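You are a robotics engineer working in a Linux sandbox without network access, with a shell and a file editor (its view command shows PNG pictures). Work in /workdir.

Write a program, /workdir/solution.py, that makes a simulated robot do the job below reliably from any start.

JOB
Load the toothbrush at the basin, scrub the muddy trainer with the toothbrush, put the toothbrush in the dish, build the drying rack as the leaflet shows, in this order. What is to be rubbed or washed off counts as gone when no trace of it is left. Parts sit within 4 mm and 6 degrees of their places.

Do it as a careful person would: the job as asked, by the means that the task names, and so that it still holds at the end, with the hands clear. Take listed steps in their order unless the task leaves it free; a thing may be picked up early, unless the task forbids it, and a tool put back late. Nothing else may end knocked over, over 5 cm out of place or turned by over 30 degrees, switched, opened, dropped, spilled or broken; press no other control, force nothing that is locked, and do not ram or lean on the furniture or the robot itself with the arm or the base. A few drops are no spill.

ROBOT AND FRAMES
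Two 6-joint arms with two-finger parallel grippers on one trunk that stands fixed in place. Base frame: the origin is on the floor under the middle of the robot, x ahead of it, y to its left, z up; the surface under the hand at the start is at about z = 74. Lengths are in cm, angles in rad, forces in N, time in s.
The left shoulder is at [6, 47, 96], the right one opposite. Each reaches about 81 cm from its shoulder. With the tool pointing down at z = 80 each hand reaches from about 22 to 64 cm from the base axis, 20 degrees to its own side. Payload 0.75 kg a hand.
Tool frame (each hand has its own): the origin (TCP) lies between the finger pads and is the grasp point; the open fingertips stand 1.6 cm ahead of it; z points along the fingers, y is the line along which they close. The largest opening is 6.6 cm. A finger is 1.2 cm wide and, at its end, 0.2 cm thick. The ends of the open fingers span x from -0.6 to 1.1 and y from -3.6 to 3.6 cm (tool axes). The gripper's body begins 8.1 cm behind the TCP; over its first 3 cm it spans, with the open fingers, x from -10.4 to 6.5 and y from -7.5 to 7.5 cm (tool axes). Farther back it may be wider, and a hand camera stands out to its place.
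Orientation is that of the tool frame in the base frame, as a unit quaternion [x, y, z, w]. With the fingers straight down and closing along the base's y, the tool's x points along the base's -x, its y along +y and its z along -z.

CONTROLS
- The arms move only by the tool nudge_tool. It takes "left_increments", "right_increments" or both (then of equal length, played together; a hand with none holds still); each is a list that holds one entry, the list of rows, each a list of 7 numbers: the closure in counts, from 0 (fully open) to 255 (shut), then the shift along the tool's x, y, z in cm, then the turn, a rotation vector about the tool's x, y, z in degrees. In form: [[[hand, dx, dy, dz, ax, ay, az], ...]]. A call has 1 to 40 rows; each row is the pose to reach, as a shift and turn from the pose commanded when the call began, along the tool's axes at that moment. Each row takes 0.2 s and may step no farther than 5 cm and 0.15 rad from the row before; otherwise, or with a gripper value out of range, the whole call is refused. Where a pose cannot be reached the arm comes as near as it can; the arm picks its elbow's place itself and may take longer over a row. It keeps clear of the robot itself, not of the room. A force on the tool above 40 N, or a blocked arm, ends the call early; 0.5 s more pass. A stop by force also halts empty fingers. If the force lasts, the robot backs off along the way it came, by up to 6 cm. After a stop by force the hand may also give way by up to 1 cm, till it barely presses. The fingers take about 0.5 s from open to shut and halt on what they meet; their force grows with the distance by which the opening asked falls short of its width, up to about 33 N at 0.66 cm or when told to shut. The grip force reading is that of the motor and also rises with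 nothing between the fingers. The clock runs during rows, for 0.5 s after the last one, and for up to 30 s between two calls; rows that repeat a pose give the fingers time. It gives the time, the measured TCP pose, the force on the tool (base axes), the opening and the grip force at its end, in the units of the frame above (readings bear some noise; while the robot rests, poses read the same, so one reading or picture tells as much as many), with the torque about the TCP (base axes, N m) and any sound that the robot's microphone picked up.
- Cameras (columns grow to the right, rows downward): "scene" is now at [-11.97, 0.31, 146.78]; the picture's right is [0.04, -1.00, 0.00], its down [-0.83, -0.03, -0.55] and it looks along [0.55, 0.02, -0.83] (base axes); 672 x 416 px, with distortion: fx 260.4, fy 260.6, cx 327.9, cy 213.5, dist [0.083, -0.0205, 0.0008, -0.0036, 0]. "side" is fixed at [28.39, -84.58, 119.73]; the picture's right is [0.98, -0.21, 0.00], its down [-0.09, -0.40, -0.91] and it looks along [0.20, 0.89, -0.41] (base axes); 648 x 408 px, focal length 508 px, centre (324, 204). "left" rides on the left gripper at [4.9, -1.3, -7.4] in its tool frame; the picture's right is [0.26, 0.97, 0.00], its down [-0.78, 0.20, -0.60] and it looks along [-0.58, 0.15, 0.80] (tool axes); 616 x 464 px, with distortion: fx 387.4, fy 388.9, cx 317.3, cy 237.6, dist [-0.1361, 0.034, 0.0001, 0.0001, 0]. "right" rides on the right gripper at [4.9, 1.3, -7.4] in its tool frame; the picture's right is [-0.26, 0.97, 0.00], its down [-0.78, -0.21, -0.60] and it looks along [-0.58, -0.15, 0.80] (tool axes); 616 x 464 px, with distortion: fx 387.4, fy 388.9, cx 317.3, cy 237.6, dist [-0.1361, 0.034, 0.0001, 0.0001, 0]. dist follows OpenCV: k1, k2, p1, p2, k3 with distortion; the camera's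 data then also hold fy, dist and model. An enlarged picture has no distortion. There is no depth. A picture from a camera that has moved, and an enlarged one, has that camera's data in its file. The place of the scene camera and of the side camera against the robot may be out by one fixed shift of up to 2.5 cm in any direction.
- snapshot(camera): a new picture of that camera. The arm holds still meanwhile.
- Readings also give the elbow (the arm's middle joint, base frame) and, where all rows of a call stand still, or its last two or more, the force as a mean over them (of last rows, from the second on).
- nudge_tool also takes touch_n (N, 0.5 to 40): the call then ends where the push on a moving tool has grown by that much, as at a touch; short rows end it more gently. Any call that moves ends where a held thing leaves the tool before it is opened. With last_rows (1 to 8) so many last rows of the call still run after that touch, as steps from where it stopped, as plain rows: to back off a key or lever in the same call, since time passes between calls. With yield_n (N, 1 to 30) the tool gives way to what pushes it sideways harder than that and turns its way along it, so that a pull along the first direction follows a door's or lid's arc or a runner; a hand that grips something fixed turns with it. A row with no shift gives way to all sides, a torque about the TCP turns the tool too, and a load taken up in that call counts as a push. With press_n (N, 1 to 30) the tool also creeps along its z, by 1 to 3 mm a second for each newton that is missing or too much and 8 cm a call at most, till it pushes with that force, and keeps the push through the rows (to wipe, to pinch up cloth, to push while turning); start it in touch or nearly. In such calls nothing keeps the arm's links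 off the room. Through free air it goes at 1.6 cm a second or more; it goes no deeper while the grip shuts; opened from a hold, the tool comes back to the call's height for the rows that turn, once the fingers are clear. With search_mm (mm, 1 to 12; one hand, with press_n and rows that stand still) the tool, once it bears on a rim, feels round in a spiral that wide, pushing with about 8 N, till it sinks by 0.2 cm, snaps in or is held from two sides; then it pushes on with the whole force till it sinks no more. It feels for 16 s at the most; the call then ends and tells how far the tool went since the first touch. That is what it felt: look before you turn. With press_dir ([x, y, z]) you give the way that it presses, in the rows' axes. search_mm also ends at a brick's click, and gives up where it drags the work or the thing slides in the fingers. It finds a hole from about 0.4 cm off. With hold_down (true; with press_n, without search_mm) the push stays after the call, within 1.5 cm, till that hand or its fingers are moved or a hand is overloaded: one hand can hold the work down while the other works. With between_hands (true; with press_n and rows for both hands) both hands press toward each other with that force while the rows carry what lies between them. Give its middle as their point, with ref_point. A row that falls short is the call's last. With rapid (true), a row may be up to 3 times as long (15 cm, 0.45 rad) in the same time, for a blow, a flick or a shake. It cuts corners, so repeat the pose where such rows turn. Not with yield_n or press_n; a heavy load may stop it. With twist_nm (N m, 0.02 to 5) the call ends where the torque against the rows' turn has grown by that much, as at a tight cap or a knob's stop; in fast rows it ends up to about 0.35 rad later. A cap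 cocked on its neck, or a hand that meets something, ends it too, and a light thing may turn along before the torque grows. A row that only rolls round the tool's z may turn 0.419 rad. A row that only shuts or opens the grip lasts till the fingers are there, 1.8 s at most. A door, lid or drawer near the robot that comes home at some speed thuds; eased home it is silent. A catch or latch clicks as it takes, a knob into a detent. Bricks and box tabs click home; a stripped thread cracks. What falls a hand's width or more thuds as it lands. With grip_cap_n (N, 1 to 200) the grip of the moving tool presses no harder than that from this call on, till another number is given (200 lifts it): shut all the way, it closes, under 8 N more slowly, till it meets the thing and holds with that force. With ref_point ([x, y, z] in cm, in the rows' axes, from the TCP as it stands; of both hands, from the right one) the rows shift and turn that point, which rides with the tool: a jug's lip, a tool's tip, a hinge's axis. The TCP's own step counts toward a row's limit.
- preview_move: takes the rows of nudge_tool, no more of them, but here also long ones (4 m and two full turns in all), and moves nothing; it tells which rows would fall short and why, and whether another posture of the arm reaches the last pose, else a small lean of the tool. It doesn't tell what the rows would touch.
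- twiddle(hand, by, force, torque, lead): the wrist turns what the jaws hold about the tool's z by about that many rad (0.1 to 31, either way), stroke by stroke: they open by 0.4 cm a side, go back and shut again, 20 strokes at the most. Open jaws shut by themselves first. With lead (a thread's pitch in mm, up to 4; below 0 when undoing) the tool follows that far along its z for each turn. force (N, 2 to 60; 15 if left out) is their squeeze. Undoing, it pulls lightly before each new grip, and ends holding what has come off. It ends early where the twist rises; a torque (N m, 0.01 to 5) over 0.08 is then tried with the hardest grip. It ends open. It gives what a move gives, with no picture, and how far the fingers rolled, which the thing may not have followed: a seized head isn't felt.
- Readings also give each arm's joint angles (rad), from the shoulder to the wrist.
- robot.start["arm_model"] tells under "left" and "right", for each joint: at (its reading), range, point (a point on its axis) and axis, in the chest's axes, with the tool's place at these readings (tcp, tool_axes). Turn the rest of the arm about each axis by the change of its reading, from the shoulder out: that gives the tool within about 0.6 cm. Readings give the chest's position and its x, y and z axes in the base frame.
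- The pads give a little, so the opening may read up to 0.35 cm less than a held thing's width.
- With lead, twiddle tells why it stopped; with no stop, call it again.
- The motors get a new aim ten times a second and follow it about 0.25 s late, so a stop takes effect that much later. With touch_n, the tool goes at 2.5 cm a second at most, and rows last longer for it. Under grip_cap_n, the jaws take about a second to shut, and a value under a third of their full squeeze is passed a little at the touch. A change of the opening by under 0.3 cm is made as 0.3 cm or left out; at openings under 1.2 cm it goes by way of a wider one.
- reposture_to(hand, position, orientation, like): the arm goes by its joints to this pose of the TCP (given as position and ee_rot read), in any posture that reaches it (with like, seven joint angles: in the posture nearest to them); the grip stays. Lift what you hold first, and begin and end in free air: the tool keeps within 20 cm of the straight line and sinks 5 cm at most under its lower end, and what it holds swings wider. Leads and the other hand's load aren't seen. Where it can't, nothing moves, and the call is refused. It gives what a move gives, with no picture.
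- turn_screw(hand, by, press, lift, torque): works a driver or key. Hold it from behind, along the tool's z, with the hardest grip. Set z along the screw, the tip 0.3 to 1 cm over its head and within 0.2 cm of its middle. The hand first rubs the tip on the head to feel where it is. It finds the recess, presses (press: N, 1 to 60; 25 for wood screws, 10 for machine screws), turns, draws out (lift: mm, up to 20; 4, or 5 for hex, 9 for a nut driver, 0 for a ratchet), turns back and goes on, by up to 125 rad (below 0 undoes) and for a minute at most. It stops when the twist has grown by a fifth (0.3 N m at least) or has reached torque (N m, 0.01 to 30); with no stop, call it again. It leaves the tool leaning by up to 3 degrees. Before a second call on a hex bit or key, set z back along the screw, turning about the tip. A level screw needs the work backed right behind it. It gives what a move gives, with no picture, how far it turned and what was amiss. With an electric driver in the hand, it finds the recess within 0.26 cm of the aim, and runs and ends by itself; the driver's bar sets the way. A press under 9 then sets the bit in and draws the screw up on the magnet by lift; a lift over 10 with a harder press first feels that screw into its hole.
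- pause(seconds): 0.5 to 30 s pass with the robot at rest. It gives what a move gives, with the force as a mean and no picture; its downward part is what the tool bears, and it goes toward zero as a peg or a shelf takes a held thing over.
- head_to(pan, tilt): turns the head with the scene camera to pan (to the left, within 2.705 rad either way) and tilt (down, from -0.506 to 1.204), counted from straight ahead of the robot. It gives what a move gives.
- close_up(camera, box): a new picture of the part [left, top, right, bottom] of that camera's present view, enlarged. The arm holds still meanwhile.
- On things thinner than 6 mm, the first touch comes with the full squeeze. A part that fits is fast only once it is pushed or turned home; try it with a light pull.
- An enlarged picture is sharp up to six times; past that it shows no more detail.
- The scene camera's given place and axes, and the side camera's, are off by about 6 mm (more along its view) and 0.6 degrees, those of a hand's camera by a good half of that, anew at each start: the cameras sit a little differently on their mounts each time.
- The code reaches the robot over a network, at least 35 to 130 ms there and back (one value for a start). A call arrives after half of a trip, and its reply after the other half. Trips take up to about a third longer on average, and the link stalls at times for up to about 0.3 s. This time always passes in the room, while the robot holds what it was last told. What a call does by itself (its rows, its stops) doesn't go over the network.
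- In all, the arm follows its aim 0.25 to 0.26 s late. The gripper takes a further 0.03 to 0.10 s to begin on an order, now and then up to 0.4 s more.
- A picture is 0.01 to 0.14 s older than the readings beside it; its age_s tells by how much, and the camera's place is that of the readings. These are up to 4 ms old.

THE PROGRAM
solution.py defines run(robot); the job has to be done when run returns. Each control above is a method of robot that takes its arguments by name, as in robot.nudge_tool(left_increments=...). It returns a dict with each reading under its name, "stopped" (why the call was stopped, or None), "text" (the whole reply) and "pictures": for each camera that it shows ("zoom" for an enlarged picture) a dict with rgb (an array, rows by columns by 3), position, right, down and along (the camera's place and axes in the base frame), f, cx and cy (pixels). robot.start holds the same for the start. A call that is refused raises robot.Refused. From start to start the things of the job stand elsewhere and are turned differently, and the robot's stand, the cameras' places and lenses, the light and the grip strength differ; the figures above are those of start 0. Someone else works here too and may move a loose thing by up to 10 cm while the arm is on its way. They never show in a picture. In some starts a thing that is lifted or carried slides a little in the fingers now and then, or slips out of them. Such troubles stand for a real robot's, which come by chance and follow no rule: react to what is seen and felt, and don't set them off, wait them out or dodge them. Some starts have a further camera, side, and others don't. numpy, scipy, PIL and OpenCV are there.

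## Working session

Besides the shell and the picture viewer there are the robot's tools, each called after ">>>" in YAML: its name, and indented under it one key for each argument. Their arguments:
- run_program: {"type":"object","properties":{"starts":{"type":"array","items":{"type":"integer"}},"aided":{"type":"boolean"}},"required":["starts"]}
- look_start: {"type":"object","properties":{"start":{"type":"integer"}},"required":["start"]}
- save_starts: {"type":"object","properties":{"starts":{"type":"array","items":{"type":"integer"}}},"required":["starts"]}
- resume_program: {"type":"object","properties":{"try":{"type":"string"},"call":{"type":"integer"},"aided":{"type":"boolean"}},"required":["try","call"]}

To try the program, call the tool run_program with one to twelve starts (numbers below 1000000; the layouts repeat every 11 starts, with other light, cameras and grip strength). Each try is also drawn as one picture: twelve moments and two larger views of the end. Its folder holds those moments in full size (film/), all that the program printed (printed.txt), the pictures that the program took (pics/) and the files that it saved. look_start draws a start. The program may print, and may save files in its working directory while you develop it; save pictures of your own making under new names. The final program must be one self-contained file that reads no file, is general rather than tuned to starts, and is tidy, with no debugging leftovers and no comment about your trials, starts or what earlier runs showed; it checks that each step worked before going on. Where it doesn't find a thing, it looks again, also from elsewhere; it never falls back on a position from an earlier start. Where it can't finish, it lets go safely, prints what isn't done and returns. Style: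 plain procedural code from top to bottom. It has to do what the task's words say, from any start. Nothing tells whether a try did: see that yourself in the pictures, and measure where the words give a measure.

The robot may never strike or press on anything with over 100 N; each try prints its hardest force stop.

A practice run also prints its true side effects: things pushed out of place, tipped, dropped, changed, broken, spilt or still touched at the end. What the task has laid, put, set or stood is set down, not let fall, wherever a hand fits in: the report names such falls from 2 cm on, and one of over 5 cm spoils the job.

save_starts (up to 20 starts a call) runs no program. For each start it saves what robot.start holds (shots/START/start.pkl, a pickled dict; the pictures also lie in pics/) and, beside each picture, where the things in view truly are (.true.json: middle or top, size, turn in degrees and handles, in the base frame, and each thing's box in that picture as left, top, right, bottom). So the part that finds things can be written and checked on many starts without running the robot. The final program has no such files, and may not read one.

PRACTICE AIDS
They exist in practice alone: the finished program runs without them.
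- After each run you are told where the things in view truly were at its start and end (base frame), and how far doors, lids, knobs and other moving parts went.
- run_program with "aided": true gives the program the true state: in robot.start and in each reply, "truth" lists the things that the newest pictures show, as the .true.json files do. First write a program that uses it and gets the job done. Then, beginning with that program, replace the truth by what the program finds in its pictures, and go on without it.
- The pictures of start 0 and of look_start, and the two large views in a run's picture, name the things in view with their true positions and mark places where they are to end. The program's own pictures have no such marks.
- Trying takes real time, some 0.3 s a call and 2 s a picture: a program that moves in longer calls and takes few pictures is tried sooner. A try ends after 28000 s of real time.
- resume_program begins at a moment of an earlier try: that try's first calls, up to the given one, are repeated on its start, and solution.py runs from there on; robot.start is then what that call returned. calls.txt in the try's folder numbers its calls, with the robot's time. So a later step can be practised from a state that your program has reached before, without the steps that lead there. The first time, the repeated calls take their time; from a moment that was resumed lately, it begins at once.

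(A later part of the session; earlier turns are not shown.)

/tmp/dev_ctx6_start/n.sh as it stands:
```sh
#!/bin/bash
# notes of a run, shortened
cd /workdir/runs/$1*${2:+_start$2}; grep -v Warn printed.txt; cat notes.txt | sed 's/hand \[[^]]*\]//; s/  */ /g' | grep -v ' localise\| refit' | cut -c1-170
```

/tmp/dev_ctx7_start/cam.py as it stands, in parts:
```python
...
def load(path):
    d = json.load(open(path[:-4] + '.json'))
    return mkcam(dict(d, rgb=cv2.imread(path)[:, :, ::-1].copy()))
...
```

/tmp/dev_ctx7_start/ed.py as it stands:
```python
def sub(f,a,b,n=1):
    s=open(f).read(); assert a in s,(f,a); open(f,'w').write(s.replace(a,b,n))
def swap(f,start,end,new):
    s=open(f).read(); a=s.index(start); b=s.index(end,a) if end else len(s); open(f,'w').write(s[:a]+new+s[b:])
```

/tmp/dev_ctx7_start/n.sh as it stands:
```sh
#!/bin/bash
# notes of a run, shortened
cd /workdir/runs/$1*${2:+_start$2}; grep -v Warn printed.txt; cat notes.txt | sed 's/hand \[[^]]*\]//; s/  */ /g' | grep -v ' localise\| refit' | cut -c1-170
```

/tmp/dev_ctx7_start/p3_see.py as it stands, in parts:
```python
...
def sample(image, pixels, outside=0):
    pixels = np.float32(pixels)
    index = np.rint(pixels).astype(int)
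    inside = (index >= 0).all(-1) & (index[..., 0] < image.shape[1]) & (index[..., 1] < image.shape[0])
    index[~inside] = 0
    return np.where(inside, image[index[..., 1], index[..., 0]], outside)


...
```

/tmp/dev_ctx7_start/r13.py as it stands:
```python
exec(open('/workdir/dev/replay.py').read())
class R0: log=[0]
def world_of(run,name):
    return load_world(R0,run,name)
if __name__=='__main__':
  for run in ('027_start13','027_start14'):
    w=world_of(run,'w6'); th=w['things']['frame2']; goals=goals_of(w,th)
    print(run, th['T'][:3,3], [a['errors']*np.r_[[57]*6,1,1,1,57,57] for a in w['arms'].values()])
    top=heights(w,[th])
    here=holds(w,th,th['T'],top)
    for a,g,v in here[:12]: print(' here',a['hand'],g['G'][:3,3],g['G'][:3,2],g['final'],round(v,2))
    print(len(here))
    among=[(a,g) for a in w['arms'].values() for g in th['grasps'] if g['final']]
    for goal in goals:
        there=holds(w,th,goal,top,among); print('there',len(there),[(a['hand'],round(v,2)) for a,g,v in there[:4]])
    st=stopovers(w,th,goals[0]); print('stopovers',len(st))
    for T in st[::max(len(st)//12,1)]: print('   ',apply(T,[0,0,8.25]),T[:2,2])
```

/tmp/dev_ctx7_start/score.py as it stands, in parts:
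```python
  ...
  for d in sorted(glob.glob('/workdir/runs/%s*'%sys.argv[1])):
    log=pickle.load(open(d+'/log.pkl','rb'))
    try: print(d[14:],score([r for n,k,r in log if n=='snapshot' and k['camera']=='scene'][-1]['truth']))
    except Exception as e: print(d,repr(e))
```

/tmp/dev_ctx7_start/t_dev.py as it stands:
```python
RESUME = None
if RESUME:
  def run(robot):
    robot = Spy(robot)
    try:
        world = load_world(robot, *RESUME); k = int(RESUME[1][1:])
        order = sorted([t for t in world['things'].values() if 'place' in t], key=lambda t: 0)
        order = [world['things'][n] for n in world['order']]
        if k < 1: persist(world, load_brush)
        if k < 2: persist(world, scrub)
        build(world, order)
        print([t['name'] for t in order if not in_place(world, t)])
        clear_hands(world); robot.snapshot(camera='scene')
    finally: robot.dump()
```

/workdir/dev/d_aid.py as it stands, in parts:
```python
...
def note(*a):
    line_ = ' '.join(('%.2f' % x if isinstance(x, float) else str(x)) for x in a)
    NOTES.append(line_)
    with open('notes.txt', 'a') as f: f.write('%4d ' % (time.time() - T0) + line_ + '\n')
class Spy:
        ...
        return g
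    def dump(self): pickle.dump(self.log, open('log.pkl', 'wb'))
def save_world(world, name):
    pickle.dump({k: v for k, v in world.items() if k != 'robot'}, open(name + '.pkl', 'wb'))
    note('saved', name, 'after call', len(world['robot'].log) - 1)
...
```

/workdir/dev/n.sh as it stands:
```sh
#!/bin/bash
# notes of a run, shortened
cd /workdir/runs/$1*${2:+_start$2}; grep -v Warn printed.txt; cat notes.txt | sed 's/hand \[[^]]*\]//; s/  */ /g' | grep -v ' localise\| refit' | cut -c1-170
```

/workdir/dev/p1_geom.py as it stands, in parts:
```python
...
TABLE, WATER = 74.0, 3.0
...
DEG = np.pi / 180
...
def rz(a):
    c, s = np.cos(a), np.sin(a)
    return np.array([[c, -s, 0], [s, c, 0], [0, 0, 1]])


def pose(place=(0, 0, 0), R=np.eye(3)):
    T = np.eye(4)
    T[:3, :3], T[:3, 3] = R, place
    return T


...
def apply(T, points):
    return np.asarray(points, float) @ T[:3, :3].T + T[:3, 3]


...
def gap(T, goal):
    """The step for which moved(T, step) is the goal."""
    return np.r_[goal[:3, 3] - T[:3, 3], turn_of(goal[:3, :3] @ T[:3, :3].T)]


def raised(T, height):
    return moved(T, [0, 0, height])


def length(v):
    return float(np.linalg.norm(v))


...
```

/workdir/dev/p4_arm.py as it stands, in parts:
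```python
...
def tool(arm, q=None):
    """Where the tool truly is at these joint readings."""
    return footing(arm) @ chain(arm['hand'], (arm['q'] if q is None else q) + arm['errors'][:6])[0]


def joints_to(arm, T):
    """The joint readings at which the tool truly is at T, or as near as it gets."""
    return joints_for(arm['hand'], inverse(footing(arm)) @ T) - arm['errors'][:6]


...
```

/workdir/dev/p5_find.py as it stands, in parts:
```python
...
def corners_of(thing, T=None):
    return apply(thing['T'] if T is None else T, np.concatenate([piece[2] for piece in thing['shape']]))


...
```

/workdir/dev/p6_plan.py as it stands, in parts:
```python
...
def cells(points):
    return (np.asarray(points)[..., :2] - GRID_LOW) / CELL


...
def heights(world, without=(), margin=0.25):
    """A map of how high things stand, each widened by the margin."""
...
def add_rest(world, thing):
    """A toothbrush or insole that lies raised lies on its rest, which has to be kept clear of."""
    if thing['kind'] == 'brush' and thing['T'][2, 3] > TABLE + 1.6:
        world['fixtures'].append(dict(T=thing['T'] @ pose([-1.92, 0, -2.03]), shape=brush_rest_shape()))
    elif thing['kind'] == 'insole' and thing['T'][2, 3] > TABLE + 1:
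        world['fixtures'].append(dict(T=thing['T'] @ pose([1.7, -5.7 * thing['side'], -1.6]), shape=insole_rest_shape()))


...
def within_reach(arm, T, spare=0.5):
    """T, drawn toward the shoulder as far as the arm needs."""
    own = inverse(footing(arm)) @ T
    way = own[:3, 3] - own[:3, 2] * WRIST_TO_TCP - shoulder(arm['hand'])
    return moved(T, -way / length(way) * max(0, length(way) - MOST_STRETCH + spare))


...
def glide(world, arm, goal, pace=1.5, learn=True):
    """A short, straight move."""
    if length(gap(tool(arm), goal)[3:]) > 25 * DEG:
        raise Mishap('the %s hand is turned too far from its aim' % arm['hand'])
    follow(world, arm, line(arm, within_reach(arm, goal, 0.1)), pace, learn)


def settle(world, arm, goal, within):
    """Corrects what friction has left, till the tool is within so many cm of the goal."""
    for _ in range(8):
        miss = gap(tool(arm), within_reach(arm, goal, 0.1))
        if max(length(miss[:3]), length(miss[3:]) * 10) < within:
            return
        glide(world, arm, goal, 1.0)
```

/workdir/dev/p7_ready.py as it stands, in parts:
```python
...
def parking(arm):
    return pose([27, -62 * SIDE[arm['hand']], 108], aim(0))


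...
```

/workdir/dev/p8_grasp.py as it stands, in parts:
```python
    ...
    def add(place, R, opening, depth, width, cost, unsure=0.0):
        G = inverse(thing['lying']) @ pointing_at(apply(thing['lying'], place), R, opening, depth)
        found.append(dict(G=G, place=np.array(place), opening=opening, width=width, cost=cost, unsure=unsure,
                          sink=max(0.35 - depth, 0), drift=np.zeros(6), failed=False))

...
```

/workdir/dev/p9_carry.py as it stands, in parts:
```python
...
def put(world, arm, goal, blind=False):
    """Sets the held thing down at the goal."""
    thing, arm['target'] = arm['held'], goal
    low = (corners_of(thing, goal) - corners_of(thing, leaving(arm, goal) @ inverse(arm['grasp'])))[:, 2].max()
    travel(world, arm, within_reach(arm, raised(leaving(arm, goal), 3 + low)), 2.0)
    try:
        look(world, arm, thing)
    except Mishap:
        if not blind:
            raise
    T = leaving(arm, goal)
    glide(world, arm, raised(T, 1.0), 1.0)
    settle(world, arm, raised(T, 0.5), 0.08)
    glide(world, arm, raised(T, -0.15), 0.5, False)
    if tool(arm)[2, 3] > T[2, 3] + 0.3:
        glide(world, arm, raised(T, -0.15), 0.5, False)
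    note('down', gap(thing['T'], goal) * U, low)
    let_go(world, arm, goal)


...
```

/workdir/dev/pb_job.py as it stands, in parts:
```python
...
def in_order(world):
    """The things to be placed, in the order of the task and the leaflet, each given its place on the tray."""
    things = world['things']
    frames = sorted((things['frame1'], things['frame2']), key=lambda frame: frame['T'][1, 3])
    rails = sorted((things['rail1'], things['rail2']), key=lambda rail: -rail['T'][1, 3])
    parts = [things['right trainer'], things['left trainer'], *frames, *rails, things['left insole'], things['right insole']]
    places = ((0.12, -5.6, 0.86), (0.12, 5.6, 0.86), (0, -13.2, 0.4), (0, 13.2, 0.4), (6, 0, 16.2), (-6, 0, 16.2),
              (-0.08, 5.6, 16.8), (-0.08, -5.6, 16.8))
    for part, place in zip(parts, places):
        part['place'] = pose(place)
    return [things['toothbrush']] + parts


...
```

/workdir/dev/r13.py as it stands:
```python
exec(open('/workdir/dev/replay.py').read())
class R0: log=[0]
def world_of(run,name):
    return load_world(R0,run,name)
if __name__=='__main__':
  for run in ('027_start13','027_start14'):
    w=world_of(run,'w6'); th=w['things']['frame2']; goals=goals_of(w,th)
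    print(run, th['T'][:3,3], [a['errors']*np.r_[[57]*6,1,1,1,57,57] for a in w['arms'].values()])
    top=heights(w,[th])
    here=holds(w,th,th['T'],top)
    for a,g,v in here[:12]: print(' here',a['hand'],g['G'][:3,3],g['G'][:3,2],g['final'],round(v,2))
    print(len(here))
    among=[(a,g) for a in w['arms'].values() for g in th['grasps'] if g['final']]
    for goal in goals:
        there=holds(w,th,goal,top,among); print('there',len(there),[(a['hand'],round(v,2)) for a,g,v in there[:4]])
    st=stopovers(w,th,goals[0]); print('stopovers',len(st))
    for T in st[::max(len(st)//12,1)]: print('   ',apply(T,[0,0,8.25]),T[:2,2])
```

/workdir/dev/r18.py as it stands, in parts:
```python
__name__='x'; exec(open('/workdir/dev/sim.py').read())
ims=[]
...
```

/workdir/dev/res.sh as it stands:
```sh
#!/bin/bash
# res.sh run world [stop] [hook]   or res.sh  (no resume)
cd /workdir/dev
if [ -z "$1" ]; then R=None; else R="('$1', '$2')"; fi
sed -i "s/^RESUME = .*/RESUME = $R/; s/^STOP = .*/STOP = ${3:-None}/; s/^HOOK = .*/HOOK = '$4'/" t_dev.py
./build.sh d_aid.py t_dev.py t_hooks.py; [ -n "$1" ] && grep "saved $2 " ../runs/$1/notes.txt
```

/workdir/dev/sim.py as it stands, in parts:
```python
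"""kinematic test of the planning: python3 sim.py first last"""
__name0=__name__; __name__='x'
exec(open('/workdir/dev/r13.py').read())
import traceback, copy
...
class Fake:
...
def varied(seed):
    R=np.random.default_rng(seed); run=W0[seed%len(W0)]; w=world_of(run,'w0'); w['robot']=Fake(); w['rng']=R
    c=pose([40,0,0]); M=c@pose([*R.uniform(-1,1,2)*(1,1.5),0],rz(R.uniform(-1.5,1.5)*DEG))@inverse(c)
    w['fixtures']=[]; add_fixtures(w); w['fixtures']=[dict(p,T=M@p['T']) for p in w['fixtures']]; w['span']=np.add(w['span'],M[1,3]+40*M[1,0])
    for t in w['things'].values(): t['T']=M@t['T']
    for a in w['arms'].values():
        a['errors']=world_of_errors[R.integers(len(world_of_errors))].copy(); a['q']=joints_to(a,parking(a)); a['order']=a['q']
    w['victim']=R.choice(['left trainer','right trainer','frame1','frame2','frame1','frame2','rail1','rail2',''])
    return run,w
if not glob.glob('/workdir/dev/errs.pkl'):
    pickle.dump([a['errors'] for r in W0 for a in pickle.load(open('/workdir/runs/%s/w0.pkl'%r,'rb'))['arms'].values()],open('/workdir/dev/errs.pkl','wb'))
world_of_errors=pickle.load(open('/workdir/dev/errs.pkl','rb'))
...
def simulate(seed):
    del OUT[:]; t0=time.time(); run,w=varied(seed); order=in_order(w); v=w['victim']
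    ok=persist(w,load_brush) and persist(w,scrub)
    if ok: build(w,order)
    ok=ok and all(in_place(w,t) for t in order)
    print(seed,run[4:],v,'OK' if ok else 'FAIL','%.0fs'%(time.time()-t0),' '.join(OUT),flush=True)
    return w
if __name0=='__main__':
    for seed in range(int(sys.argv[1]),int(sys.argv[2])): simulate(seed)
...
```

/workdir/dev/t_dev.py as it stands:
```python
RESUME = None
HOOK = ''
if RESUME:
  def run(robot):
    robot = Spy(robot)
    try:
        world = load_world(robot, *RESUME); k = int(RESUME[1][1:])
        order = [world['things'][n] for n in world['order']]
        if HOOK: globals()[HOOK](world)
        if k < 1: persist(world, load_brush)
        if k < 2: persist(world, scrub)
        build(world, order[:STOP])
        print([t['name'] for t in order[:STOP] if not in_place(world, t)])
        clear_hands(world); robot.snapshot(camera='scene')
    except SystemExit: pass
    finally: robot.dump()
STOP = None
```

```bash
cd /workdir/dev; sed -i "s/^    log=pickle.load(open(d+'\/log.pkl','rb'))\n    try/XX/" score.py; python3 - <<'E'
s=open('score.py').read()
s=s.replace("""    log=pickle.load(open(d+'/log.pkl','rb'))
    try: print""","""    try: log=pickle.load(open(d+'/log.pkl','rb')); print""")
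open('score.py','w').write(s)
E
python3 score.py 039 | cut -c1-200; grep -c OK /tmp/sim_a.txt; grep -v " OK " /tmp/sim_a.txt | cut -c1-250; grep -E "BODY|LIMIT|no clear" /tmp/sim_a.txt | cut -c1-250; python3 - <<'E'
import pickle,numpy as np
log=pickle.load(open('/workdir/runs/039_start73/log.pkl','rb'))
for i in range(211,231):
    n,k,r=log[i]
    print(i,n,r.get('left_position'),r.get('left_force'),r.get('left_gripper_width'),[(x['centre'],x.get('yaw'),x.get('tilt')) for x in r.get('truth',[]) if x['name']=='muddy trainer' and 'centre' in x][:1])
E
cat p4_arm.py | sed -n 88,180p
```

```text
/workdir/runs/039_start62 EOFError('Ran out of input')
039_start63 worst 0.21 n=9 mt(+0.1 +0.1 +1) wt(+0.0 +0.2 +1) sf(+0.0 +0.0 +0) sf(+0.0 -0.0 +0) cr(-0.0 +0.1 +0) cr(-0.0 -0.0 +0) li(+0.0 -0.1 +0) ri(-0.0 -0.0 +0) brush 0.1 z74.9
039_start64 worst 0.23 n=9 mt(+0.0 +0.1 +0) wt(+0.1 +0.2 +0) sf(+0.1 +0.0 +0) sf(+0.1 +0.1 +0) cr(-0.0 +0.2 +0) cr(-0.0 +0.1 +0) li(+0.1 +0.1 +0) ri(-0.1 +0.0 +0) brush 0.1 z74.9
039_start65 worst 0.16 n=9 mt(-0.0 +0.1 +0) wt(+0.1 +0.0 +1) sf(+0.0 -0.1 +0) sf(+0.0 -0.0 +0) cr(+0.0 -0.0 +0) cr(-0.0 +0.1 +0) li(-0.1 -0.1 +0) ri(+0.1 -0.0 +0) brush 0.1 z74.9
039_start66 worst 0.22 n=9 mt(-0.0 -0.0 -1) wt(+0.1 +0.2 +0) sf(-0.1 +0.0 -1) sf(-0.0 -0.0 -1) cr(+0.0 +0.0 +0) cr(-0.0 +0.1 +0) li(+0.1 +0.0 -1) ri(-0.2 -0.2 +0) brush 0.0 z74.9
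039_start67 worst 0.25 n=9 mt(+0.0 -0.0 +0) wt(+0.1 +0.1 +0) sf(+0.0 +0.0 +0) sf(+0.0 -0.0 +0) cr(+0.1 +0.2 +0) cr(+0.1 +0.2 +0) li(+0.2 +0.0 -1) ri(+0.0 +0.1 -1) brush 0.1 z74.9
039_start68 worst 0.19 n=9 mt(+0.1 -0.0 +1) wt(+0.1 -0.0 +0) sf(+0.1 -0.0 +0) sf(+0.1 -0.0 +0) cr(+0.1 +0.2 +0) cr(+0.1 +0.1 +0) li(+0.1 +0.1 +0) ri(-0.0 +0.1 +1) brush 0.1 z74.9
039_start69 worst 0.22 n=9 mt(-0.1 +0.2 +0) wt(-0.0 +0.2 +1) sf(+0.0 +0.0 +0) sf(+0.0 +0.0 +0) cr(-0.0 +0.1 +0) cr(-0.0 +0.2 +0) li(-0.1 -0.0 +0) ri(+0.0 +0.0 +0) brush 0.3 z74.9
039_start70 worst 0.20 n=9 mt(-0.0 +0.2 +0) wt(+0.0 +0.2 +1) sf(+0.0 +0.0 +0) sf(+0.0 -0.0 +0) cr(+0.1 +0.0 +0) cr(+0.0 +0.2 +0) li(+0.0 +0.1 +0) ri(+0.1 +0.1 +0) brush 0.1 z74.9
039_start71 worst 0.19 n=9 mt(+0.1 -0.0 -1) wt(+0.2 +0.1 +0) sf(-0.0 +0.0 +0) sf(-0.0 -0.0 +0) cr(+0.0 -0.1 +0) cr(-0.0 -0.0 +0) li(-0.0 +0.1 +0) ri(+0.1 +0.0 +0) brush 0.0 z74.9
039_start72 worst 0.16 n=9 mt(-0.0 +0.1 +0) wt(-0.1 -0.1 +0) sf(+0.0 +0.0 +0) sf(+0.0 -0.0 +0) cr(+0.0 +0.0 +0) cr(+0.0 +0.2 +0) li(+0.1 -0.1 -1) ri(+0.0 +0.0 +0) brush 0.2 z74.9
039_start73 worst 0.28 n=9 mt(-0.1 -0.1 +0) wt(+0.1 +0.1 +0) sf(-0.0 +0.0 +0) sf(-0.0 +0.1 +0) cr(+0.1 +0.1 +0) cr(+0.1 +0.2 +0) li(+0.1 +0.3 +0) ri(+0.1 +0.1 +0) brush 0.2 z74.9
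49
211 nudge_tool [28.72, 19.83, 81.41] [8.4, -7.3, -4.4] 2.44 [([34.3, 22.2, 79.3], -2.0, 0)]
212 nudge_tool [28.77, 19.92, 81.38] [6.6, -7.6, -4.3] 2.44 [([34.3, 22.2, 79.3], -2.0, 0)]
213 nudge_tool [28.7, 19.98, 81.44] [5.1, -4.1, -0.6] 0.34 [([34.2, 22.4, 79.2], -3.0, 1)]
214 nudge_tool [28.72, 20.13, 83.25] [-1.2, 1.0, -11.3] 0.33 [([33.7, 21.9, 79.5], -4.0, 1)]
215 nudge_tool [29.29, -8.13, 85.32] [2.9, -3.9, 2.4] 0.33 [([34.1, -6.0, 81.6], -3.0, 1)]
216 snapshot None None None [([34.1, -6.0, 81.5], -3.0, 1)]
217 close_up None None None [([34.1, -6.0, 81.5], -3.0, 1)]
218 nudge_tool [29.25, -8.24, 83.74] [1.9, -2.6, 6.3] 0.33 [([34.2, -6.2, 80.0], -3.0, 1)]
219 nudge_tool [29.28, -8.4, 83.7] [0.9, -3.6, 10.1] 0.33 [([34.2, -6.3, 80.1], -3.0, 1)]
220 nudge_tool [29.28, -8.37, 83.66] [5.0, -10.5, 15.3] 0.33 [([34.2, -6.3, 80.0], -3.0, 1)]
221 nudge_tool [29.3, -8.26, 83.64] [2.3, -5.2, 15.0] 0.33 [([34.2, -6.2, 80.0], -3.0, 2)]
222 nudge_tool [29.3, -8.19, 83.62] [-2.0, 3.4, 14.4] 0.33 [([34.2, -6.1, 79.9], -3.0, 2)]
223 nudge_tool [29.31, -8.24, 83.63] [-3.2, 4.6, 15.7] 0.33 [([34.2, -6.2, 79.9], -3.0, 2)]
224 nudge_tool [29.3, -8.48, 83.64] [-8.4, 15.7, 15.5] 0.33 [([34.2, -6.3, 80.1], -3.0, 0)]
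225 nudge_tool [29.37, -8.49, 83.6] [1.0, -0.6, 19.8] 0.33 [([34.3, -6.3, 80.0], -3.0, 0)]
226 nudge_tool [29.36, -8.39, 83.56] [4.1, -7.5, 21.1] 0.33 [([34.3, -6.3, 80.0], -3.0, 1)]
227 nudge_tool [29.41, -8.45, 83.49] [-6.0, 12.8, 23.3] 0.33 [([34.3, -6.3, 80.0], -3.0, 1)]
228 nudge_tool [29.44, -8.33, 83.37] [-0.6, 2.4, 24.7] 0.33 [([34.4, -6.2, 79.9], -3.0, 2)]
229 nudge_tool [28.9, -7.93, 81.67] [-3.2, 2.7, 1.0] 2.43 [([34.4, -6.2, 80.0], -3.0, 1)]
230 nudge_tool [26.93, 61.87, 107.9] [7.9, 4.0, 3.9] 2.43 [([34.4, -6.0, 80.2], -5.0, 0)]

def sag(q):
    """How far the arm's own weight holds each joint from its order."""
    fore = q[1] + q[2] - np.pi / 2
    out = np.cos(q[4]) * np.cos(fore) - np.sin(q[4]) * np.cos(q[3]) * np.sin(fore)
    return -DEG * np.array([0, 1.2 * np.sin(q[1] + 0.2) + 0.68 * np.cos(fore) + 0.33 * out, 0.37 * np.cos(fore), 0,
                            0.3 * (np.cos(q[4]) * np.cos(q[3]) * np.cos(fore) - np.sin(q[4]) * np.sin(fore)), 0])


def closure(opening):
    return float(np.interp(opening, [0, 2.51, 4.48, OPEN], [255, 160, 80, 0]))


def release(arm):
    """Notes that the thing has left the hand. It is looked for first at the nearer end of its way."""
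    thing, arm['held'] = arm['held'], None
    T = min(arm['source'], arm['target'], key=lambda end: length(gap(thing['T'], end)[:3]))
    thing.update(thing['resting'], T=T, lost=True)
    return thing


def swing_to(world, arm, q):
    """Goes by the joints through free air; after it the arm's order is known."""
    T = chain(arm['hand'], q)[0]
    take_readings(world, world['robot'].reposture_to(
        hand=arm['hand'], position=T[:3, 3].tolist(), orientation=Rotation.from_matrix(T[:3, :3]).as_quat().tolist(),
        like=np.insert(q, 2, 0).tolist()))
    arm['order'] = q


def send(world, arm, orders, **options):
    """Plays joint orders as rows."""
    hand, poses = arm['hand'], [chain(arm['hand'], arm['order'])[0]]
    steps = [arm['order']]
    for order in orders:
        step = gap(poses[-1], chain(hand, order)[0])
        count = int(max(length(step[:3]) / 4.2, length(step[3:]) / 0.13)) + 1
        for q in np.linspace(steps[-1], order, count + 1)[1:]:
            steps.append(q)
            poses.append(chain(hand, q)[0])
    arm['parked'] = False
    for first in range(0, len(poses) - 1, 40):
        local = [inverse(poses[first]) @ T for T in poses[first + 1:first + 41]]
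        rows = [[closure(arm['opening']), *T[:3, 3].tolist(), *(turn_of(T[:3, :3]) / DEG).tolist()] for T in local]
        reply = take_readings(world, world['robot'].nudge_tool(**{hand + '_increments': [rows]}, **options))
        arm['order'] = arm['q'] + sag(arm['q']) if reply['stopped'] else steps[first + len(rows)]
        if arm['held'] and arm['width'] < 0.4 * arm['held_width']:
            raise Mishap('the %s has slipped out of the fingers' % release(arm)['name'])
        if reply['stopped']:
            raise Mishap('the %s arm was stopped: %s' % (hand, reply['stopped']))


def follow(world, arm, path, pace=2.5, learn=True):
    """Leads the arm along a list of joint readings, at so many cm a row, against its weight and friction."""
    start = arm['q']
    path = np.array([start, *path])
    if np.abs(np.diff(path, axis=0)).max() > MOST_JUMP:
        raise Mishap("the %s arm's joints don't allow that way" % arm['hand'])
    poses = [chain(arm['hand'], q)[0] for q in path]
    steps = np.array([gap(a, b) for a, b in zip(poses, poses[1:])])
    rows = np.max([np.linalg.norm(steps[:, :3], axis=1) / pace, np.linalg.norm(steps[:, 3:], axis=1) / pace * 20,
                   np.abs(np.diff(path, axis=0)).max(1) / pace * 20], axis=0)
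    along = np.r_[0, np.cumsum(rows + 1e-9)]
    count = int(along[-1] + 2 * min(along[-1], 1.5)) + 1
    ramp = np.minimum(np.minimum(np.arange(count) + 1, np.arange(count, 0, -1) - 0.5), 3)
    goals = np.array([np.interp(np.cumsum(ramp) / ramp.sum() * along[-1], along, joint) for joint in path.T]).T
    lag, turning, way, orders = arm['order'] - start - sag(start), start.copy(), np.zeros(6), []
    for q in goals:
        moving = np.abs(q - turning) > LEAST_MOVE
        way = np.where(moving, np.sign(q - turning), way)
        turning = np.where(moving, q, turning)
        lag = np.where(way > 0, arm['edges'][1], np.where(way < 0, arm['edges'][0], lag))
        orders.append(q + sag(q) + lag)
    send(world, arm, orders)
    if learn:
        change = np.clip(path[-1] - arm['q'], -0.6 * DEG, 0.6 * DEG) * np.abs(way)
        arm['edges'] += change * np.where([way < 0, way > 0], 0.5, 0.2) + 0.04 * ([-FRICTION, FRICTION] - arm['edges'])


def line(arm, goal, start=None):
    """The joint readings along the straight way to the goal."""
    start = tool(arm) if start is None else start
    step = gap(start, goal)
    count = int(max(length(step[:3]), length(step[3:]) * 20)) + 1
    return [joints_to(arm, moved(start, step * k / count)) for k in range(1, count + 1)]


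def set_jaws(world, arm, opening, **options):
    arm['opening'] = opening
    send(world, arm, [arm['order']] * 2, **options)
```

```bash
cd /workdir/dev; ls -l ../runs/039*/log.pkl | awk '{print $5,$9}'; dmesg 2>/dev/null | tail -5 | cut -c1-200; cat > /tmp/e.py <<'E'
exec(open('/workdir/dev/ed.py').read())
swap('p6_plan.py', 'def settle(', None, '''def settle(world, arm, goal, within):
    """Corrects what friction has left, till the tool is within so many cm of the goal. Tells whether its way is free."""
    for tries in range(8):
        miss = gap(tool(arm), within_reach(arm, goal, 0.1))
        if max(length(miss[:3]), length(miss[3:]) * 10) < within:
            break
        if tries > 1 and miss[2] < -0.5:
            note('BLOCKED', miss[:3])
            return False
        glide(world, arm, goal, 1.0)
    return True
''')
sub('p9_carry.py', '''    settle(world, arm, raised(T, 0.5), 0.08)
    glide(world, arm, raised(T, -0.15), 0.5, False)
    if tool(arm)[2, 3] > T[2, 3] + 0.3:
        glide(world, arm, raised(T, -0.15), 0.5, False)
''', '''    if settle(world, arm, raised(T, 0.5), 0.08):
        glide(world, arm, raised(T, -0.15), 0.5, False)
        if tool(arm)[2, 3] > T[2, 3] + 0.3:
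            glide(world, arm, raised(T, -0.15), 0.5, False)
''')
sub('p9_carry.py', '''    """Sets the held thing down at the goal."""''', '''    """Sets the held thing down at the goal. If it has slid in the fingers and lands early, it is pressed no further."""''')
sub('d_aid.py', "    def dump(self): pickle.dump(self.log, open('log.pkl', 'wb'))", "    def dump(self):\n        note('peak MB', __import__('resource').getrusage(0).ru_maxrss // 1024)\n        pickle.dump(self.log, open('log.pkl', 'wb'))")
E
python3 /tmp/e.py; grep -n "settle(" p*.py; ./res.sh 039_start73 w3 2
cd ../runs; for d in 00* 01* 02* 030* 031* 032* 033* 034* 035*; do [ -d $d ] && rm -rf $d/pics $d/film $d/look_* $d/log.pkl $d/w[1-9]*.pkl; done; du -sh .
```

```text
157903196 ../runs/039_start62/log.pkl
203854796 ../runs/039_start63/log.pkl
222459174 ../runs/039_start64/log.pkl
229498364 ../runs/039_start65/log.pkl
218141713 ../runs/039_start66/log.pkl
220705861 ../runs/039_start67/log.pkl
214801464 ../runs/039_start68/log.pkl
234426734 ../runs/039_start69/log.pkl
255875120 ../runs/039_start70/log.pkl
236175831 ../runs/039_start71/log.pkl
219131726 ../runs/039_start72/log.pkl
217777360 ../runs/039_start73/log.pkl
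p6_plan.py:149:def settle(world, arm, goal, within):
p9_carry.py:177:    settle(world, arm, goal, 0.12)
p9_carry.py:226:    if settle(world, arm, raised(T, 0.5), 0.08):
p9_carry.py:242:        settle(world, arm, raised(goal @ arm['grasp'], depth + 0.4), 0.15)
p9_carry.py:244:        settle(world, arm, raised(goal @ arm['grasp'], depth + 0.35), 0.04)
2114 ../solution.py
 327 saved w3 after call 203
16G	.
```

>>> resume_program:
  try: "039_start73"
  call: 203
  aided: true

```text
start 73: the program ran to its end; ended at 341 s after 55 calls; force stops 0; side effects: none; picture: runs/040_start73/film.png
truly, at the start (base frame, cm): toothbrush middle [55.1, 45.2, 76.0], turned 5.0 degrees; basin middle [72.6, 29.4, 77.0], turned -94.0 degrees; muddy trainer middle [34.4, 22.2, 79.3], turned -2.0 degrees; dish top [31.3, 47.2, 74.4], turned -93.0 degrees; rack tray middle [34.7, 0.0, 75.4], turned -91.0 degrees; side frame middle [60.6, 8.0, 74.6], turned 101.0 degrees; cross rail middle [36.2, -18.5, 74.9], turned 0.0 degrees; side frame middle [61.5, -16.6, 74.6], turned 86.0 degrees; cross rail middle [35.4, -23.5, 74.9], turned 0.0 degrees; washed trainer middle [40.3, 35.0, 79.3], turned -5.0 degrees; left washed insole middle [29.8, -31.4, 75.8], turned -11.0 degrees; right washed insole middle [27.6, -43.0, 75.8], turned -11.0 degrees; insole ball middle [38.7, -33.3, 75.8], turned to -0.0 degrees (shut -50.0, open 65.0); insole toe middle [43.8, -34.7, 75.8], turned to 0.0 degrees (shut -50.0, open 65.0)
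truly, at the end (base frame, cm): toothbrush middle [31.5, 47.3, 74.9], turned -3.0 degrees; basin middle [72.6, 29.4, 77.0], turned -94.0 degrees; muddy trainer middle [34.6, -5.3, 80.2], turned -2.0 degrees; dish top [31.3, 47.2, 74.4], turned -93.0 degrees; rack tray middle [34.8, 0.1, 75.4], turned -91.0 degrees; side frame middle [60.6, 8.0, 74.6], turned 101.0 degrees; cross rail middle [36.2, -18.5, 74.9], turned 0.0 degrees; side frame middle [61.5, -16.6, 74.6], turned 86.0 degrees; cross rail middle [35.4, -23.5, 74.9], turned 0.0 degrees; washed trainer middle [40.3, 35.0, 79.3], turned -5.0 degrees; left washed insole middle [29.8, -31.4, 75.8], turned -11.0 degrees; right washed insole middle [27.6, -43.0, 75.8], turned -11.0 degrees; dish middle [31.3, 47.2, 74.8], turned -93.0 degrees; insole ball middle [36.5, -44.6, 75.8], turned to -0.0 degrees (shut -50.0, open 65.0); insole toe middle [41.7, -45.3, 75.8], turned to 0.0 degrees (shut -50.0, open 65.0); insole rest middle [35.1, -38.5, 74.8], turned -101.0 degrees
truly, parts that move: insole ball turns from -50 (shut) to 65 (open) degrees: -0 at the start, -0 to -0 on the way, -0 at the end; insole toe turns from -50 (shut) to 65 (open) degrees: 0 at the start, 0 to 0 on the way, 0 at the end; insole ball turns from -50 (shut) to 65 (open) degrees: -0 at the start, -0 to -0 on the way, -0 at the end; insole ball turns from -50 (shut) to 65 (open) degrees: -0 at the start, -0 to -0 on the way, -0 at the end; insole toe turns from -50 (shut) to 65 (open) degrees: 0 at the start, 0 to 0 on the way, 0 at the end; insole toe turns from -50 (shut) to 65 (open) degrees: 0 at the start, 0 to 0 on the way, 0 at the end
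[]
```

```bash
cd /workdir/dev; ./n.sh 040 73 | cut -c1-170; cat t_hooks.py | head -60
```

```text
[]
 219 measure tray [ 0. -0. -0. 0. 0. -0.01] 1.00 8915 #205
 219 == toothbrush off by 0.03 False [ 0.14 0.08 0. -0. -0. 0.23]
 219 saved w3 after call 205
 220 measure tray [-0. 0. -0. 0. 0. -0.] 1.00 8909 #207
 220 == right trainer off by 27.76 False [-0.37 27.74 -0.86 -0. -0. -1.1 ]
 220 move right trainer -0.00
 220 left [-5.19 -2.29 7.62] [-0.01 -0.33 -0.95] [34.74 -5.47 74.86] [0. 0. 0. 0. 0. 0.]
 225 look right trainer thing [ 0.01 -0.01 0. 0. -0. 0. ] 0.96 1651 #210 err [ 0.03 -0.07 0. ] yaw -2.5/-2.0 tilt 0.0/0
 228 at grasp [ 0.03 0.06 -0.05 0.23 -0. -0.04]
 229 width 0.34 [ 0.06 0.08 -0.13 0.3 0.12 0.04]
 239 look right trainer thing [0. 0. 0. 0. 0. 0.] 0.06 428 #219 err [0.43 0.54 1.7 ] yaw -1.4/-3.0 tilt 0.2/2
 246 BLOCKED [-0.08 0.31 -0.9 ]
 246 down [-0.13 0.46 -1.39 1.13 0.39 -0.07] 0.00
 255 measure tray [ 0. 0. -0. 0. 0. 0.02] 0.76 8926 #228
 255 measure left trainer [ 0. 0. 0. -0. -0. 0.] 0.98 1001 #229 err [0.01 0.02 0. ] yaw -5.0/-5.0 tilt 0.0/0
 256 measure right trainer [-0.37 -0.98 0. 0. -0. -2.1 ] 0.93 1187 #230 err [ 0.11 0.02 -0.04] yaw -3.5/-4.0 tilt 0.0/0
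 256 == right trainer off by 1.05 False [-0.38 -0.98 0. -0. -0. -2.11]
 256 move right trainer -0.00
 256 left [-5.19 -2.29 7.62] [-0.01 -0.33 -0.95] [34.74 -5.46 74.86] [0. 0. 0. 0. 0. 0.]
 263 look right trainer thing [-0.02 -0.02 0. 0. 0. -0.16] 0.91 1442 #233 err [ 0.09 -0.01 -0.04] yaw -3.6/-4.0 tilt 0.0/0
 267 at grasp [ 0.03 -0.06 0.08 -0.15 -0.06 0.04]
 268 width 0.33 [ 0.08 0.03 0. -0.18 -0.18 0.13]
 275 look right trainer thing [0. 0. 0. 0. 0. 0.] 0.24 464 #244 err [ 0.2 -0.18 0.04] yaw -1.2/-1.0 tilt 0.6/0
 284 down [-0.07 0.02 -0.17 0.09 0.06 0.03] 0.00
 293 measure tray [ 0.02 0.08 -0. 0. 0. -0.06] 0.77 8937 #256
 293 measure right trainer [ 0.02 0.25 0. -0. -0. -0.3 ] 0.95 1179 #257 err [ 0.19 -0.03 -0.04] yaw -1.7/-2.0 tilt 0.0/0
 293 == right trainer off by 0.17 False [ 0. 0.17 0. -0. -0. -0.24]
 294 saved w4 after call 257
 295 peak MB 146
# deliberate drops, to practise the recovery
DROPS = []
plain_fit_in, plain_put = fit_in, put
def drop_if_due(world, arm):
    thing = arm['held']
    if DROPS and DROPS[0][0] in thing['name']:
        _, place, R = DROPS.pop(0)
        T = world['things']['tray']['T'] @ pose(place, R) @ thing['lying']
        T = max((T, T @ pose(R=rz(np.pi)) if thing['kind'] == 'rail' else T), key=lambda T: ease(arm, T @ arm['grasp']))
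        travel(world, arm, within_reach(arm, T @ arm['grasp']))
        note('DROPPING', thing['name'], thing['T'][:3, 3])
        set_jaws(world, arm, OPEN)
        raise Mishap('the %s has slipped out of the fingers' % release(arm)['name'])
def fit_in(world, arm, goal, depth):
    arm['target'] = goal; drop_if_due(world, arm); plain_fit_in(world, arm, goal, depth)
def put(world, arm, goal, blind=False):
    arm['target'] = goal; drop_if_due(world, arm); plain_put(world, arm, goal, blind)
def drops_a(world):
    DROPS.extend([('frame', (0, -5, 16), rz(20 * DEG))])
def drops_b(world):
    DROPS.extend([('rail', (0, -17, 22), rz(20 * DEG)), ('insole', (18, -24, 12), rz(25 * DEG))])
def wake(world):
    take_readings(world, world['robot'].start)
    for arm in world['arms'].values():
        swing_to(world, arm, joints_to(arm, parking(arm))); arm['parked'] = True
def flat_insole(world):
    wake(world); review(world)
    thing = world['things']['left insole']; arm = world['arms']['right']
    for depth, pitch, x in TRIALS:
        G = inverse(thing['lying']) @ pointing_at(apply(thing['lying'], (x, 0.15, 0.2)), aim(0, pitch), OPEN, depth)
        grasp = dict(G=G, place=np.array((x, 0.15, 0.2)), opening=OPEN, width=5.9, cost=0, unsure=0, drift=np.zeros(6), failed=False)
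        note('TRIAL', depth, pitch, x, ease(arm, thing['T'] @ G))
        try:
            pick(world, arm, thing, grasp)
            glide(world, arm, raised(tool(arm), 8), 2.0); look(world, arm, thing)
            put(world, arm, arm['source'])
        except Mishap as m:
            note('MISHAP', m)
        withdraw(world); review(world)
TRIALS = [(0.35, 0, -2.5), (0.35, 15, -2.5), (0.2, 0, -2.5), (0.35, 25, -4)]
def brush_truth(world):
    r = world['robot'].snapshot(camera='scene')
    return [(t['centre'], t.get('yaw'), t.get('tilt')) for t in r['truth'] if t['name'] in ('toothbrush', 'brush rest') and 'centre' in t]
def drop_brush(world):
    rng = np.random.default_rng(5); brush = world['things']['toothbrush']
    for k in range(6):
        try:
            withdraw(world); review(world)
            at_hand(world, 'toothbrush')
            _, arm, grasp = brush_hold(world, brush['T'], k % 2 == 1, [])
            pick(world, arm, brush, grasp)
            glide(world, arm, within_reach(arm, moved(tool(arm), [*rng.uniform(-3, 1, 2), rng.uniform(3, 7), *rng.normal(0, 4 * DEG, 3)])), 2.0)
            note('DROP from', brush['T'][:3, 3])
            set_jaws(world, arm, 2.5); release(arm); withdraw(world)
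            note('LANDED', brush_truth(world))
        except Mishap as m:
            note('MISHAP', m)
            if 'not found' in str(m): break
    raise SystemExit
```

```bash
cd /workdir/dev; ./res.sh; cat > mix.py <<'E'
"""planner test on mixed layouts: python3 mix.py first last"""
import sys
__name1=__name__; __name__='y'
src=open('/workdir/dev/sim.py').read().replace("__name0=__name__;","__name0='no';")
exec(src)
L=['038_start%d'%s for s in range(50,61)]
def layout(run):
    w=pickle.load(open('/workdir/runs/%s/w0.pkl'%run,'rb')); th=w['things']
    names={n:n for n in th}
    fr=sorted(('frame1','frame2'),key=lambda n:corners_of(th[n]).mean(0)[1]); ra=sorted(('rail1','rail2'),key=lambda n:th[n]['T'][1,3])
    P={n:th[n]['T'] for n in th}; P['frame1'],P['frame2']=[th[n]['T'] for n in fr]; P['rail1'],P['rail2']=[th[n]['T'] for n in ra]
    return P
import os
if not os.path.exists('lays.pkl'): pickle.dump([layout(r) for r in L],open('lays.pkl','wb'))
LAYS=pickle.load(open('lays.pkl','rb'))
def varied(seed):
    R=np.random.default_rng(seed+1000); k=seed%11; run=L[k]; w=world_of(run,'w0'); w['robot']=Fake(); w['rng']=R; th=w['things']
    leaflet=w.get('leaflet'); o0=LAYS[k]['tray'][:3,3].copy()
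    o=np.array([R.uniform(33.5,43.5),R.uniform(-11,11),TABLE]); M=pose(o-o0)
    w['span']=np.add(w['span'],o[1]-o0[1]); 
    for t in th.values(): t['T']=None
    w['fixtures']=[dict(leaflet,T=M@leaflet['T'])] if leaflet else []
    if leaflet: w['leaflet']=w['fixtures'][0]
    th['tray']['T']=pose(o,rz(R.uniform(-3.5,3.5)*DEG))
    for group in (['right trainer'],['left trainer'],['basin'],['dish'],['toothbrush'],['frame1'],['frame2'],['rail2'],['rail1'],['left insole','right insole']):
        top=heights(w,margin=1.25)
        for tries in range(400):
            P=LAYS[R.integers(11)]; c=np.mean([corners_of(th[n],P[n]).mean(0) for n in group],0)*(1,1,0)
            j=1.5+tries/40
            M=pose(o-P['tray'][:3,3]+[*R.uniform(-j,j,2),0])@pose(c,rz(R.uniform(-1,1)*(10 if 'trainer' not in group[0] else 4)*DEG))@pose(-c)
            pts=np.concatenate([apply(M@P[n],th[n]['skin']) for n in group])
            if sample(top,cells(pts)[...,::-1],TABLE).max()<=TABLE+.01 and pts[:,0].min()>19.5: break
        else: print('no room',group)
        for n in group: th[n]['T']=M@P[n]
        add_rest(w,th[group[0]])
    for a in w['arms'].values():
        a['errors']=world_of_errors[R.integers(len(world_of_errors))].copy(); a['q']=joints_to(a,parking(a)); a['order']=a['q']
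    w['victim']=R.choice(['left trainer','right trainer','frame1','frame2','rail1','rail2','','','',''])
    w['order']=None
    return run,w
if __name1=='__main__':
    for seed in range(int(sys.argv[1]),int(sys.argv[2])): simulate(seed)
E
python3 - <<'E'
import pickle,numpy as np,glob
__name__='x'; exec(open('/workdir/dev/r13.py').read())
for s in range(50,61):
    w=pickle.load(open('/workdir/runs/038_start%d/w0.pkl'%s,'rb')); th=w['things']; o=th['tray']['T'][:2,3]
    print(s,o.round(0),' '.join('%s(%d %d)'%(n[0]+n[-1] if n[-1].isdigit() else n[0]+n.split()[-1][0],*(corners_of(t).mean(0)[:2]-o)) for n,t in th.items() if n!='tray'), np.round(np.subtract(w['span'],o[1])))
E
(OMP_NUM_THREADS=1 nohup python3 mix.py 0 60 > /tmp/mix_a.txt 2>&1 &); (OMP_NUM_THREADS=1 nohup python3 mix.py 60 120 > /tmp/mix_b.txt 2>&1 &); sleep 480; cat /tmp/mix_a.txt /tmp/mix_b.txt | grep -c " OK "; cat /tmp/mix_a.txt /tmp/mix_b.txt | grep -vE " OK " | cut -c1-260;  cat /tmp/mix_a.txt /tmp/mix_b.txt | grep " OK " | grep -E "BODY|LIMIT|MISHAP [^m]" | cut -c1-260
```

```text
2114 ../solution.py
50 [40.  7.] bb(37 26) dd(-3 48) tt(25 43) lt(-1 34) rt(0 23) f1(27 3) f2(27 -16) r1(-1 -26) r2(-1 -19) li(9 -38) ri(3 -47) [-70.  69.]
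51 [35. -1.] bb(38 29) dd(-3 47) tt(22 45) lt(5 35) rt(0 22) f1(26 5) f2(26 -18) r1(0 -23) r2(1 -18) li(0 -32) ri(-1 -43) [-69.  69.]
52 [42.  4.] bb(34 28) dd(-6 52) tt(22 47) lt(-2 36) rt(0 24) f1(24 -17) f2(25 4) r1(0 -23) r2(0 -18) li(-7 -31) ri(-8 -42) [-68.  68.]
53 [37. -1.] bb(25 29) dd(-6 51) tt(19 46) lt(-4 34) rt(0 22) f1(25 -17) f2(27 4) r1(-2 -24) r2(-1 -19) li(0 -35) ri(-1 -46) [-68.  69.]
54 [36. -1.] bb(28 31) dd(-6 51) tt(27 44) lt(0 36) rt(0 24) f1(29 7) f2(25 -15) r1(1 -26) r2(0 -18) li(14 -33) ri(13 -45) [-68.  69.]
55 [34. 12.] bb(33 29) dd(0 50) tt(19 43) lt(0 34) rt(1 22) f1(28 -15) f2(29 5) r1(4 -26) r2(3 -19) li(7 -34) ri(8 -45) [-69.  69.]
56 [40. -1.] bb(31 30) dd(-4 51) tt(19 48) lt(0 35) rt(5 23) f1(24 5) f2(25 -20) r1(1 -24) r2(-1 -18) li(10 -35) ri(11 -46) [-69.  69.]
57 [42.  4.] bb(23 25) dd(-5 47) tt(25 46) lt(-4 34) rt(-4 22) f1(23 -18) f2(25 3) r1(-2 -24) r2(-1 -18) li(0 -36) ri(5 -46) [-69.  70.]
58 [43.  5.] bb(31 29) dd(-7 49) tt(18 46) lt(-3 36) rt(4 22) f1(24 4) f2(24 -15) r1(0 -24) r2(-4 -18) li(-4 -35) ri(-1 -46) [-69.  69.]
59 [35.  6.] bb(35 31) dd(-5 56) tt(25 47) lt(-1 40) rt(-3 25) f1(26 7) f2(27 -14) r1(0 -19) r2(6 -50) li(1 -27) ri(1 -38) [-64.  74.]
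60 [ 35. -10.] bb(37 31) dd(-3 48) tt(19 46) lt(0 36) rt(-3 25) f1(27 -12) f2(26 8) r1(4 -24) r2(0 -18) li(12 -34) ri(14 -45) [-68.  69.]
37
13 start52 right trainer FAIL 6s MISHAP no arm can bring the toothbrush to the trainer
16 start55  FAIL 5s MISHAP no arm can bring the toothbrush to the trainer
```

```bash
cd /workdir/dev; pgrep -af mix.py; cat /tmp/mix_a.txt /tmp/mix_b.txt | grep -c " OK "; cat /tmp/mix_a.txt /tmp/mix_b.txt | grep -vE " OK " | cut -c1-260;  cat /tmp/mix_a.txt /tmp/mix_b.txt | grep " OK " | grep -E "BODY|LIMIT|MISHAP [^m]" | cut -c1-260
```

```text
90
13 start52 right trainer FAIL 6s MISHAP no arm can bring the toothbrush to the trainer
16 start55  FAIL 5s MISHAP no arm can bring the toothbrush to the trainer
25 start53  FAIL 6s MISHAP no arm can bring the toothbrush to the trainer
28 start56 frame2 FAIL 8s MISHAP no arm can bring the toothbrush to the trainer
34 start51  FAIL 7s MISHAP no arm can bring the toothbrush to the trainer
41 start58 rail2 FAIL 8s MISHAP no arm can bring the toothbrush to the trainer
48 start54  FAIL 7s MISHAP no arm can bring the toothbrush to the trainer
53 start59  FAIL 6s MISHAP no arm can bring the toothbrush to the trainer
78 start51 frame1 FAIL 20s LIMIT ['persist', 'scrub', 'stroke'] LIMIT ['persist', 'scrub', 'stroke'] LIMIT ['persist', 'scrub', 'stroke'] tt-2.6 tt-1.4 rt-0.8 rt-0.1 lt-0.3 ff1-0.5 ff2-inf MISHAP no arm can bring the frame2 to its place
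84 start57  FAIL 3s MISHAP no arm can bring the toothbrush to the basin
32 start60 frame1 OK 35s MISHAP the toothbrush doesn't get there as it is held MISHAP the toothbrush doesn't get there as it is held MISHAP the toothbrush doesn't get there as it is held MISHAP the toothbrush doesn't get there as it is held rt-0.7 rt-0.0 lt-0.
77 start50 rail2 OK 24s MISHAP the toothbrush doesn't get there as it is held rt-0.7 rt-0.0 lt-0.4 ff1-0.3 ff2-1.9 ff2-0.0 rr2-0.5 rr1-0.0 li-0.0 ri-0.0
91 start53 left trainer OK 28s rt-0.5 lt-0.0 MISHAP moved by [ 3. -6.] lt-0.0 ff1-0.0 ff2-1.1 ff2-0.0 rr2-1.2 BODY -7.6 ['pick', 'pick', 'glide'] BODY -6.9 ['pick', 'pick', 'glide'] BODY -4.6 ['bring', 'fit_in', 'travel'] rr1-0.0 li-0.0 ri-0.0
101 start52 frame2 OK 24s LIMIT ['persist', 'scrub', 'stroke'] rt-0.7 rt-0.0 lt-0.3 ff1-0.2 ff2-1.6 ff2-0.0 rr2-1.2 rr1-0.0 li-0.0 ri-0.0
```

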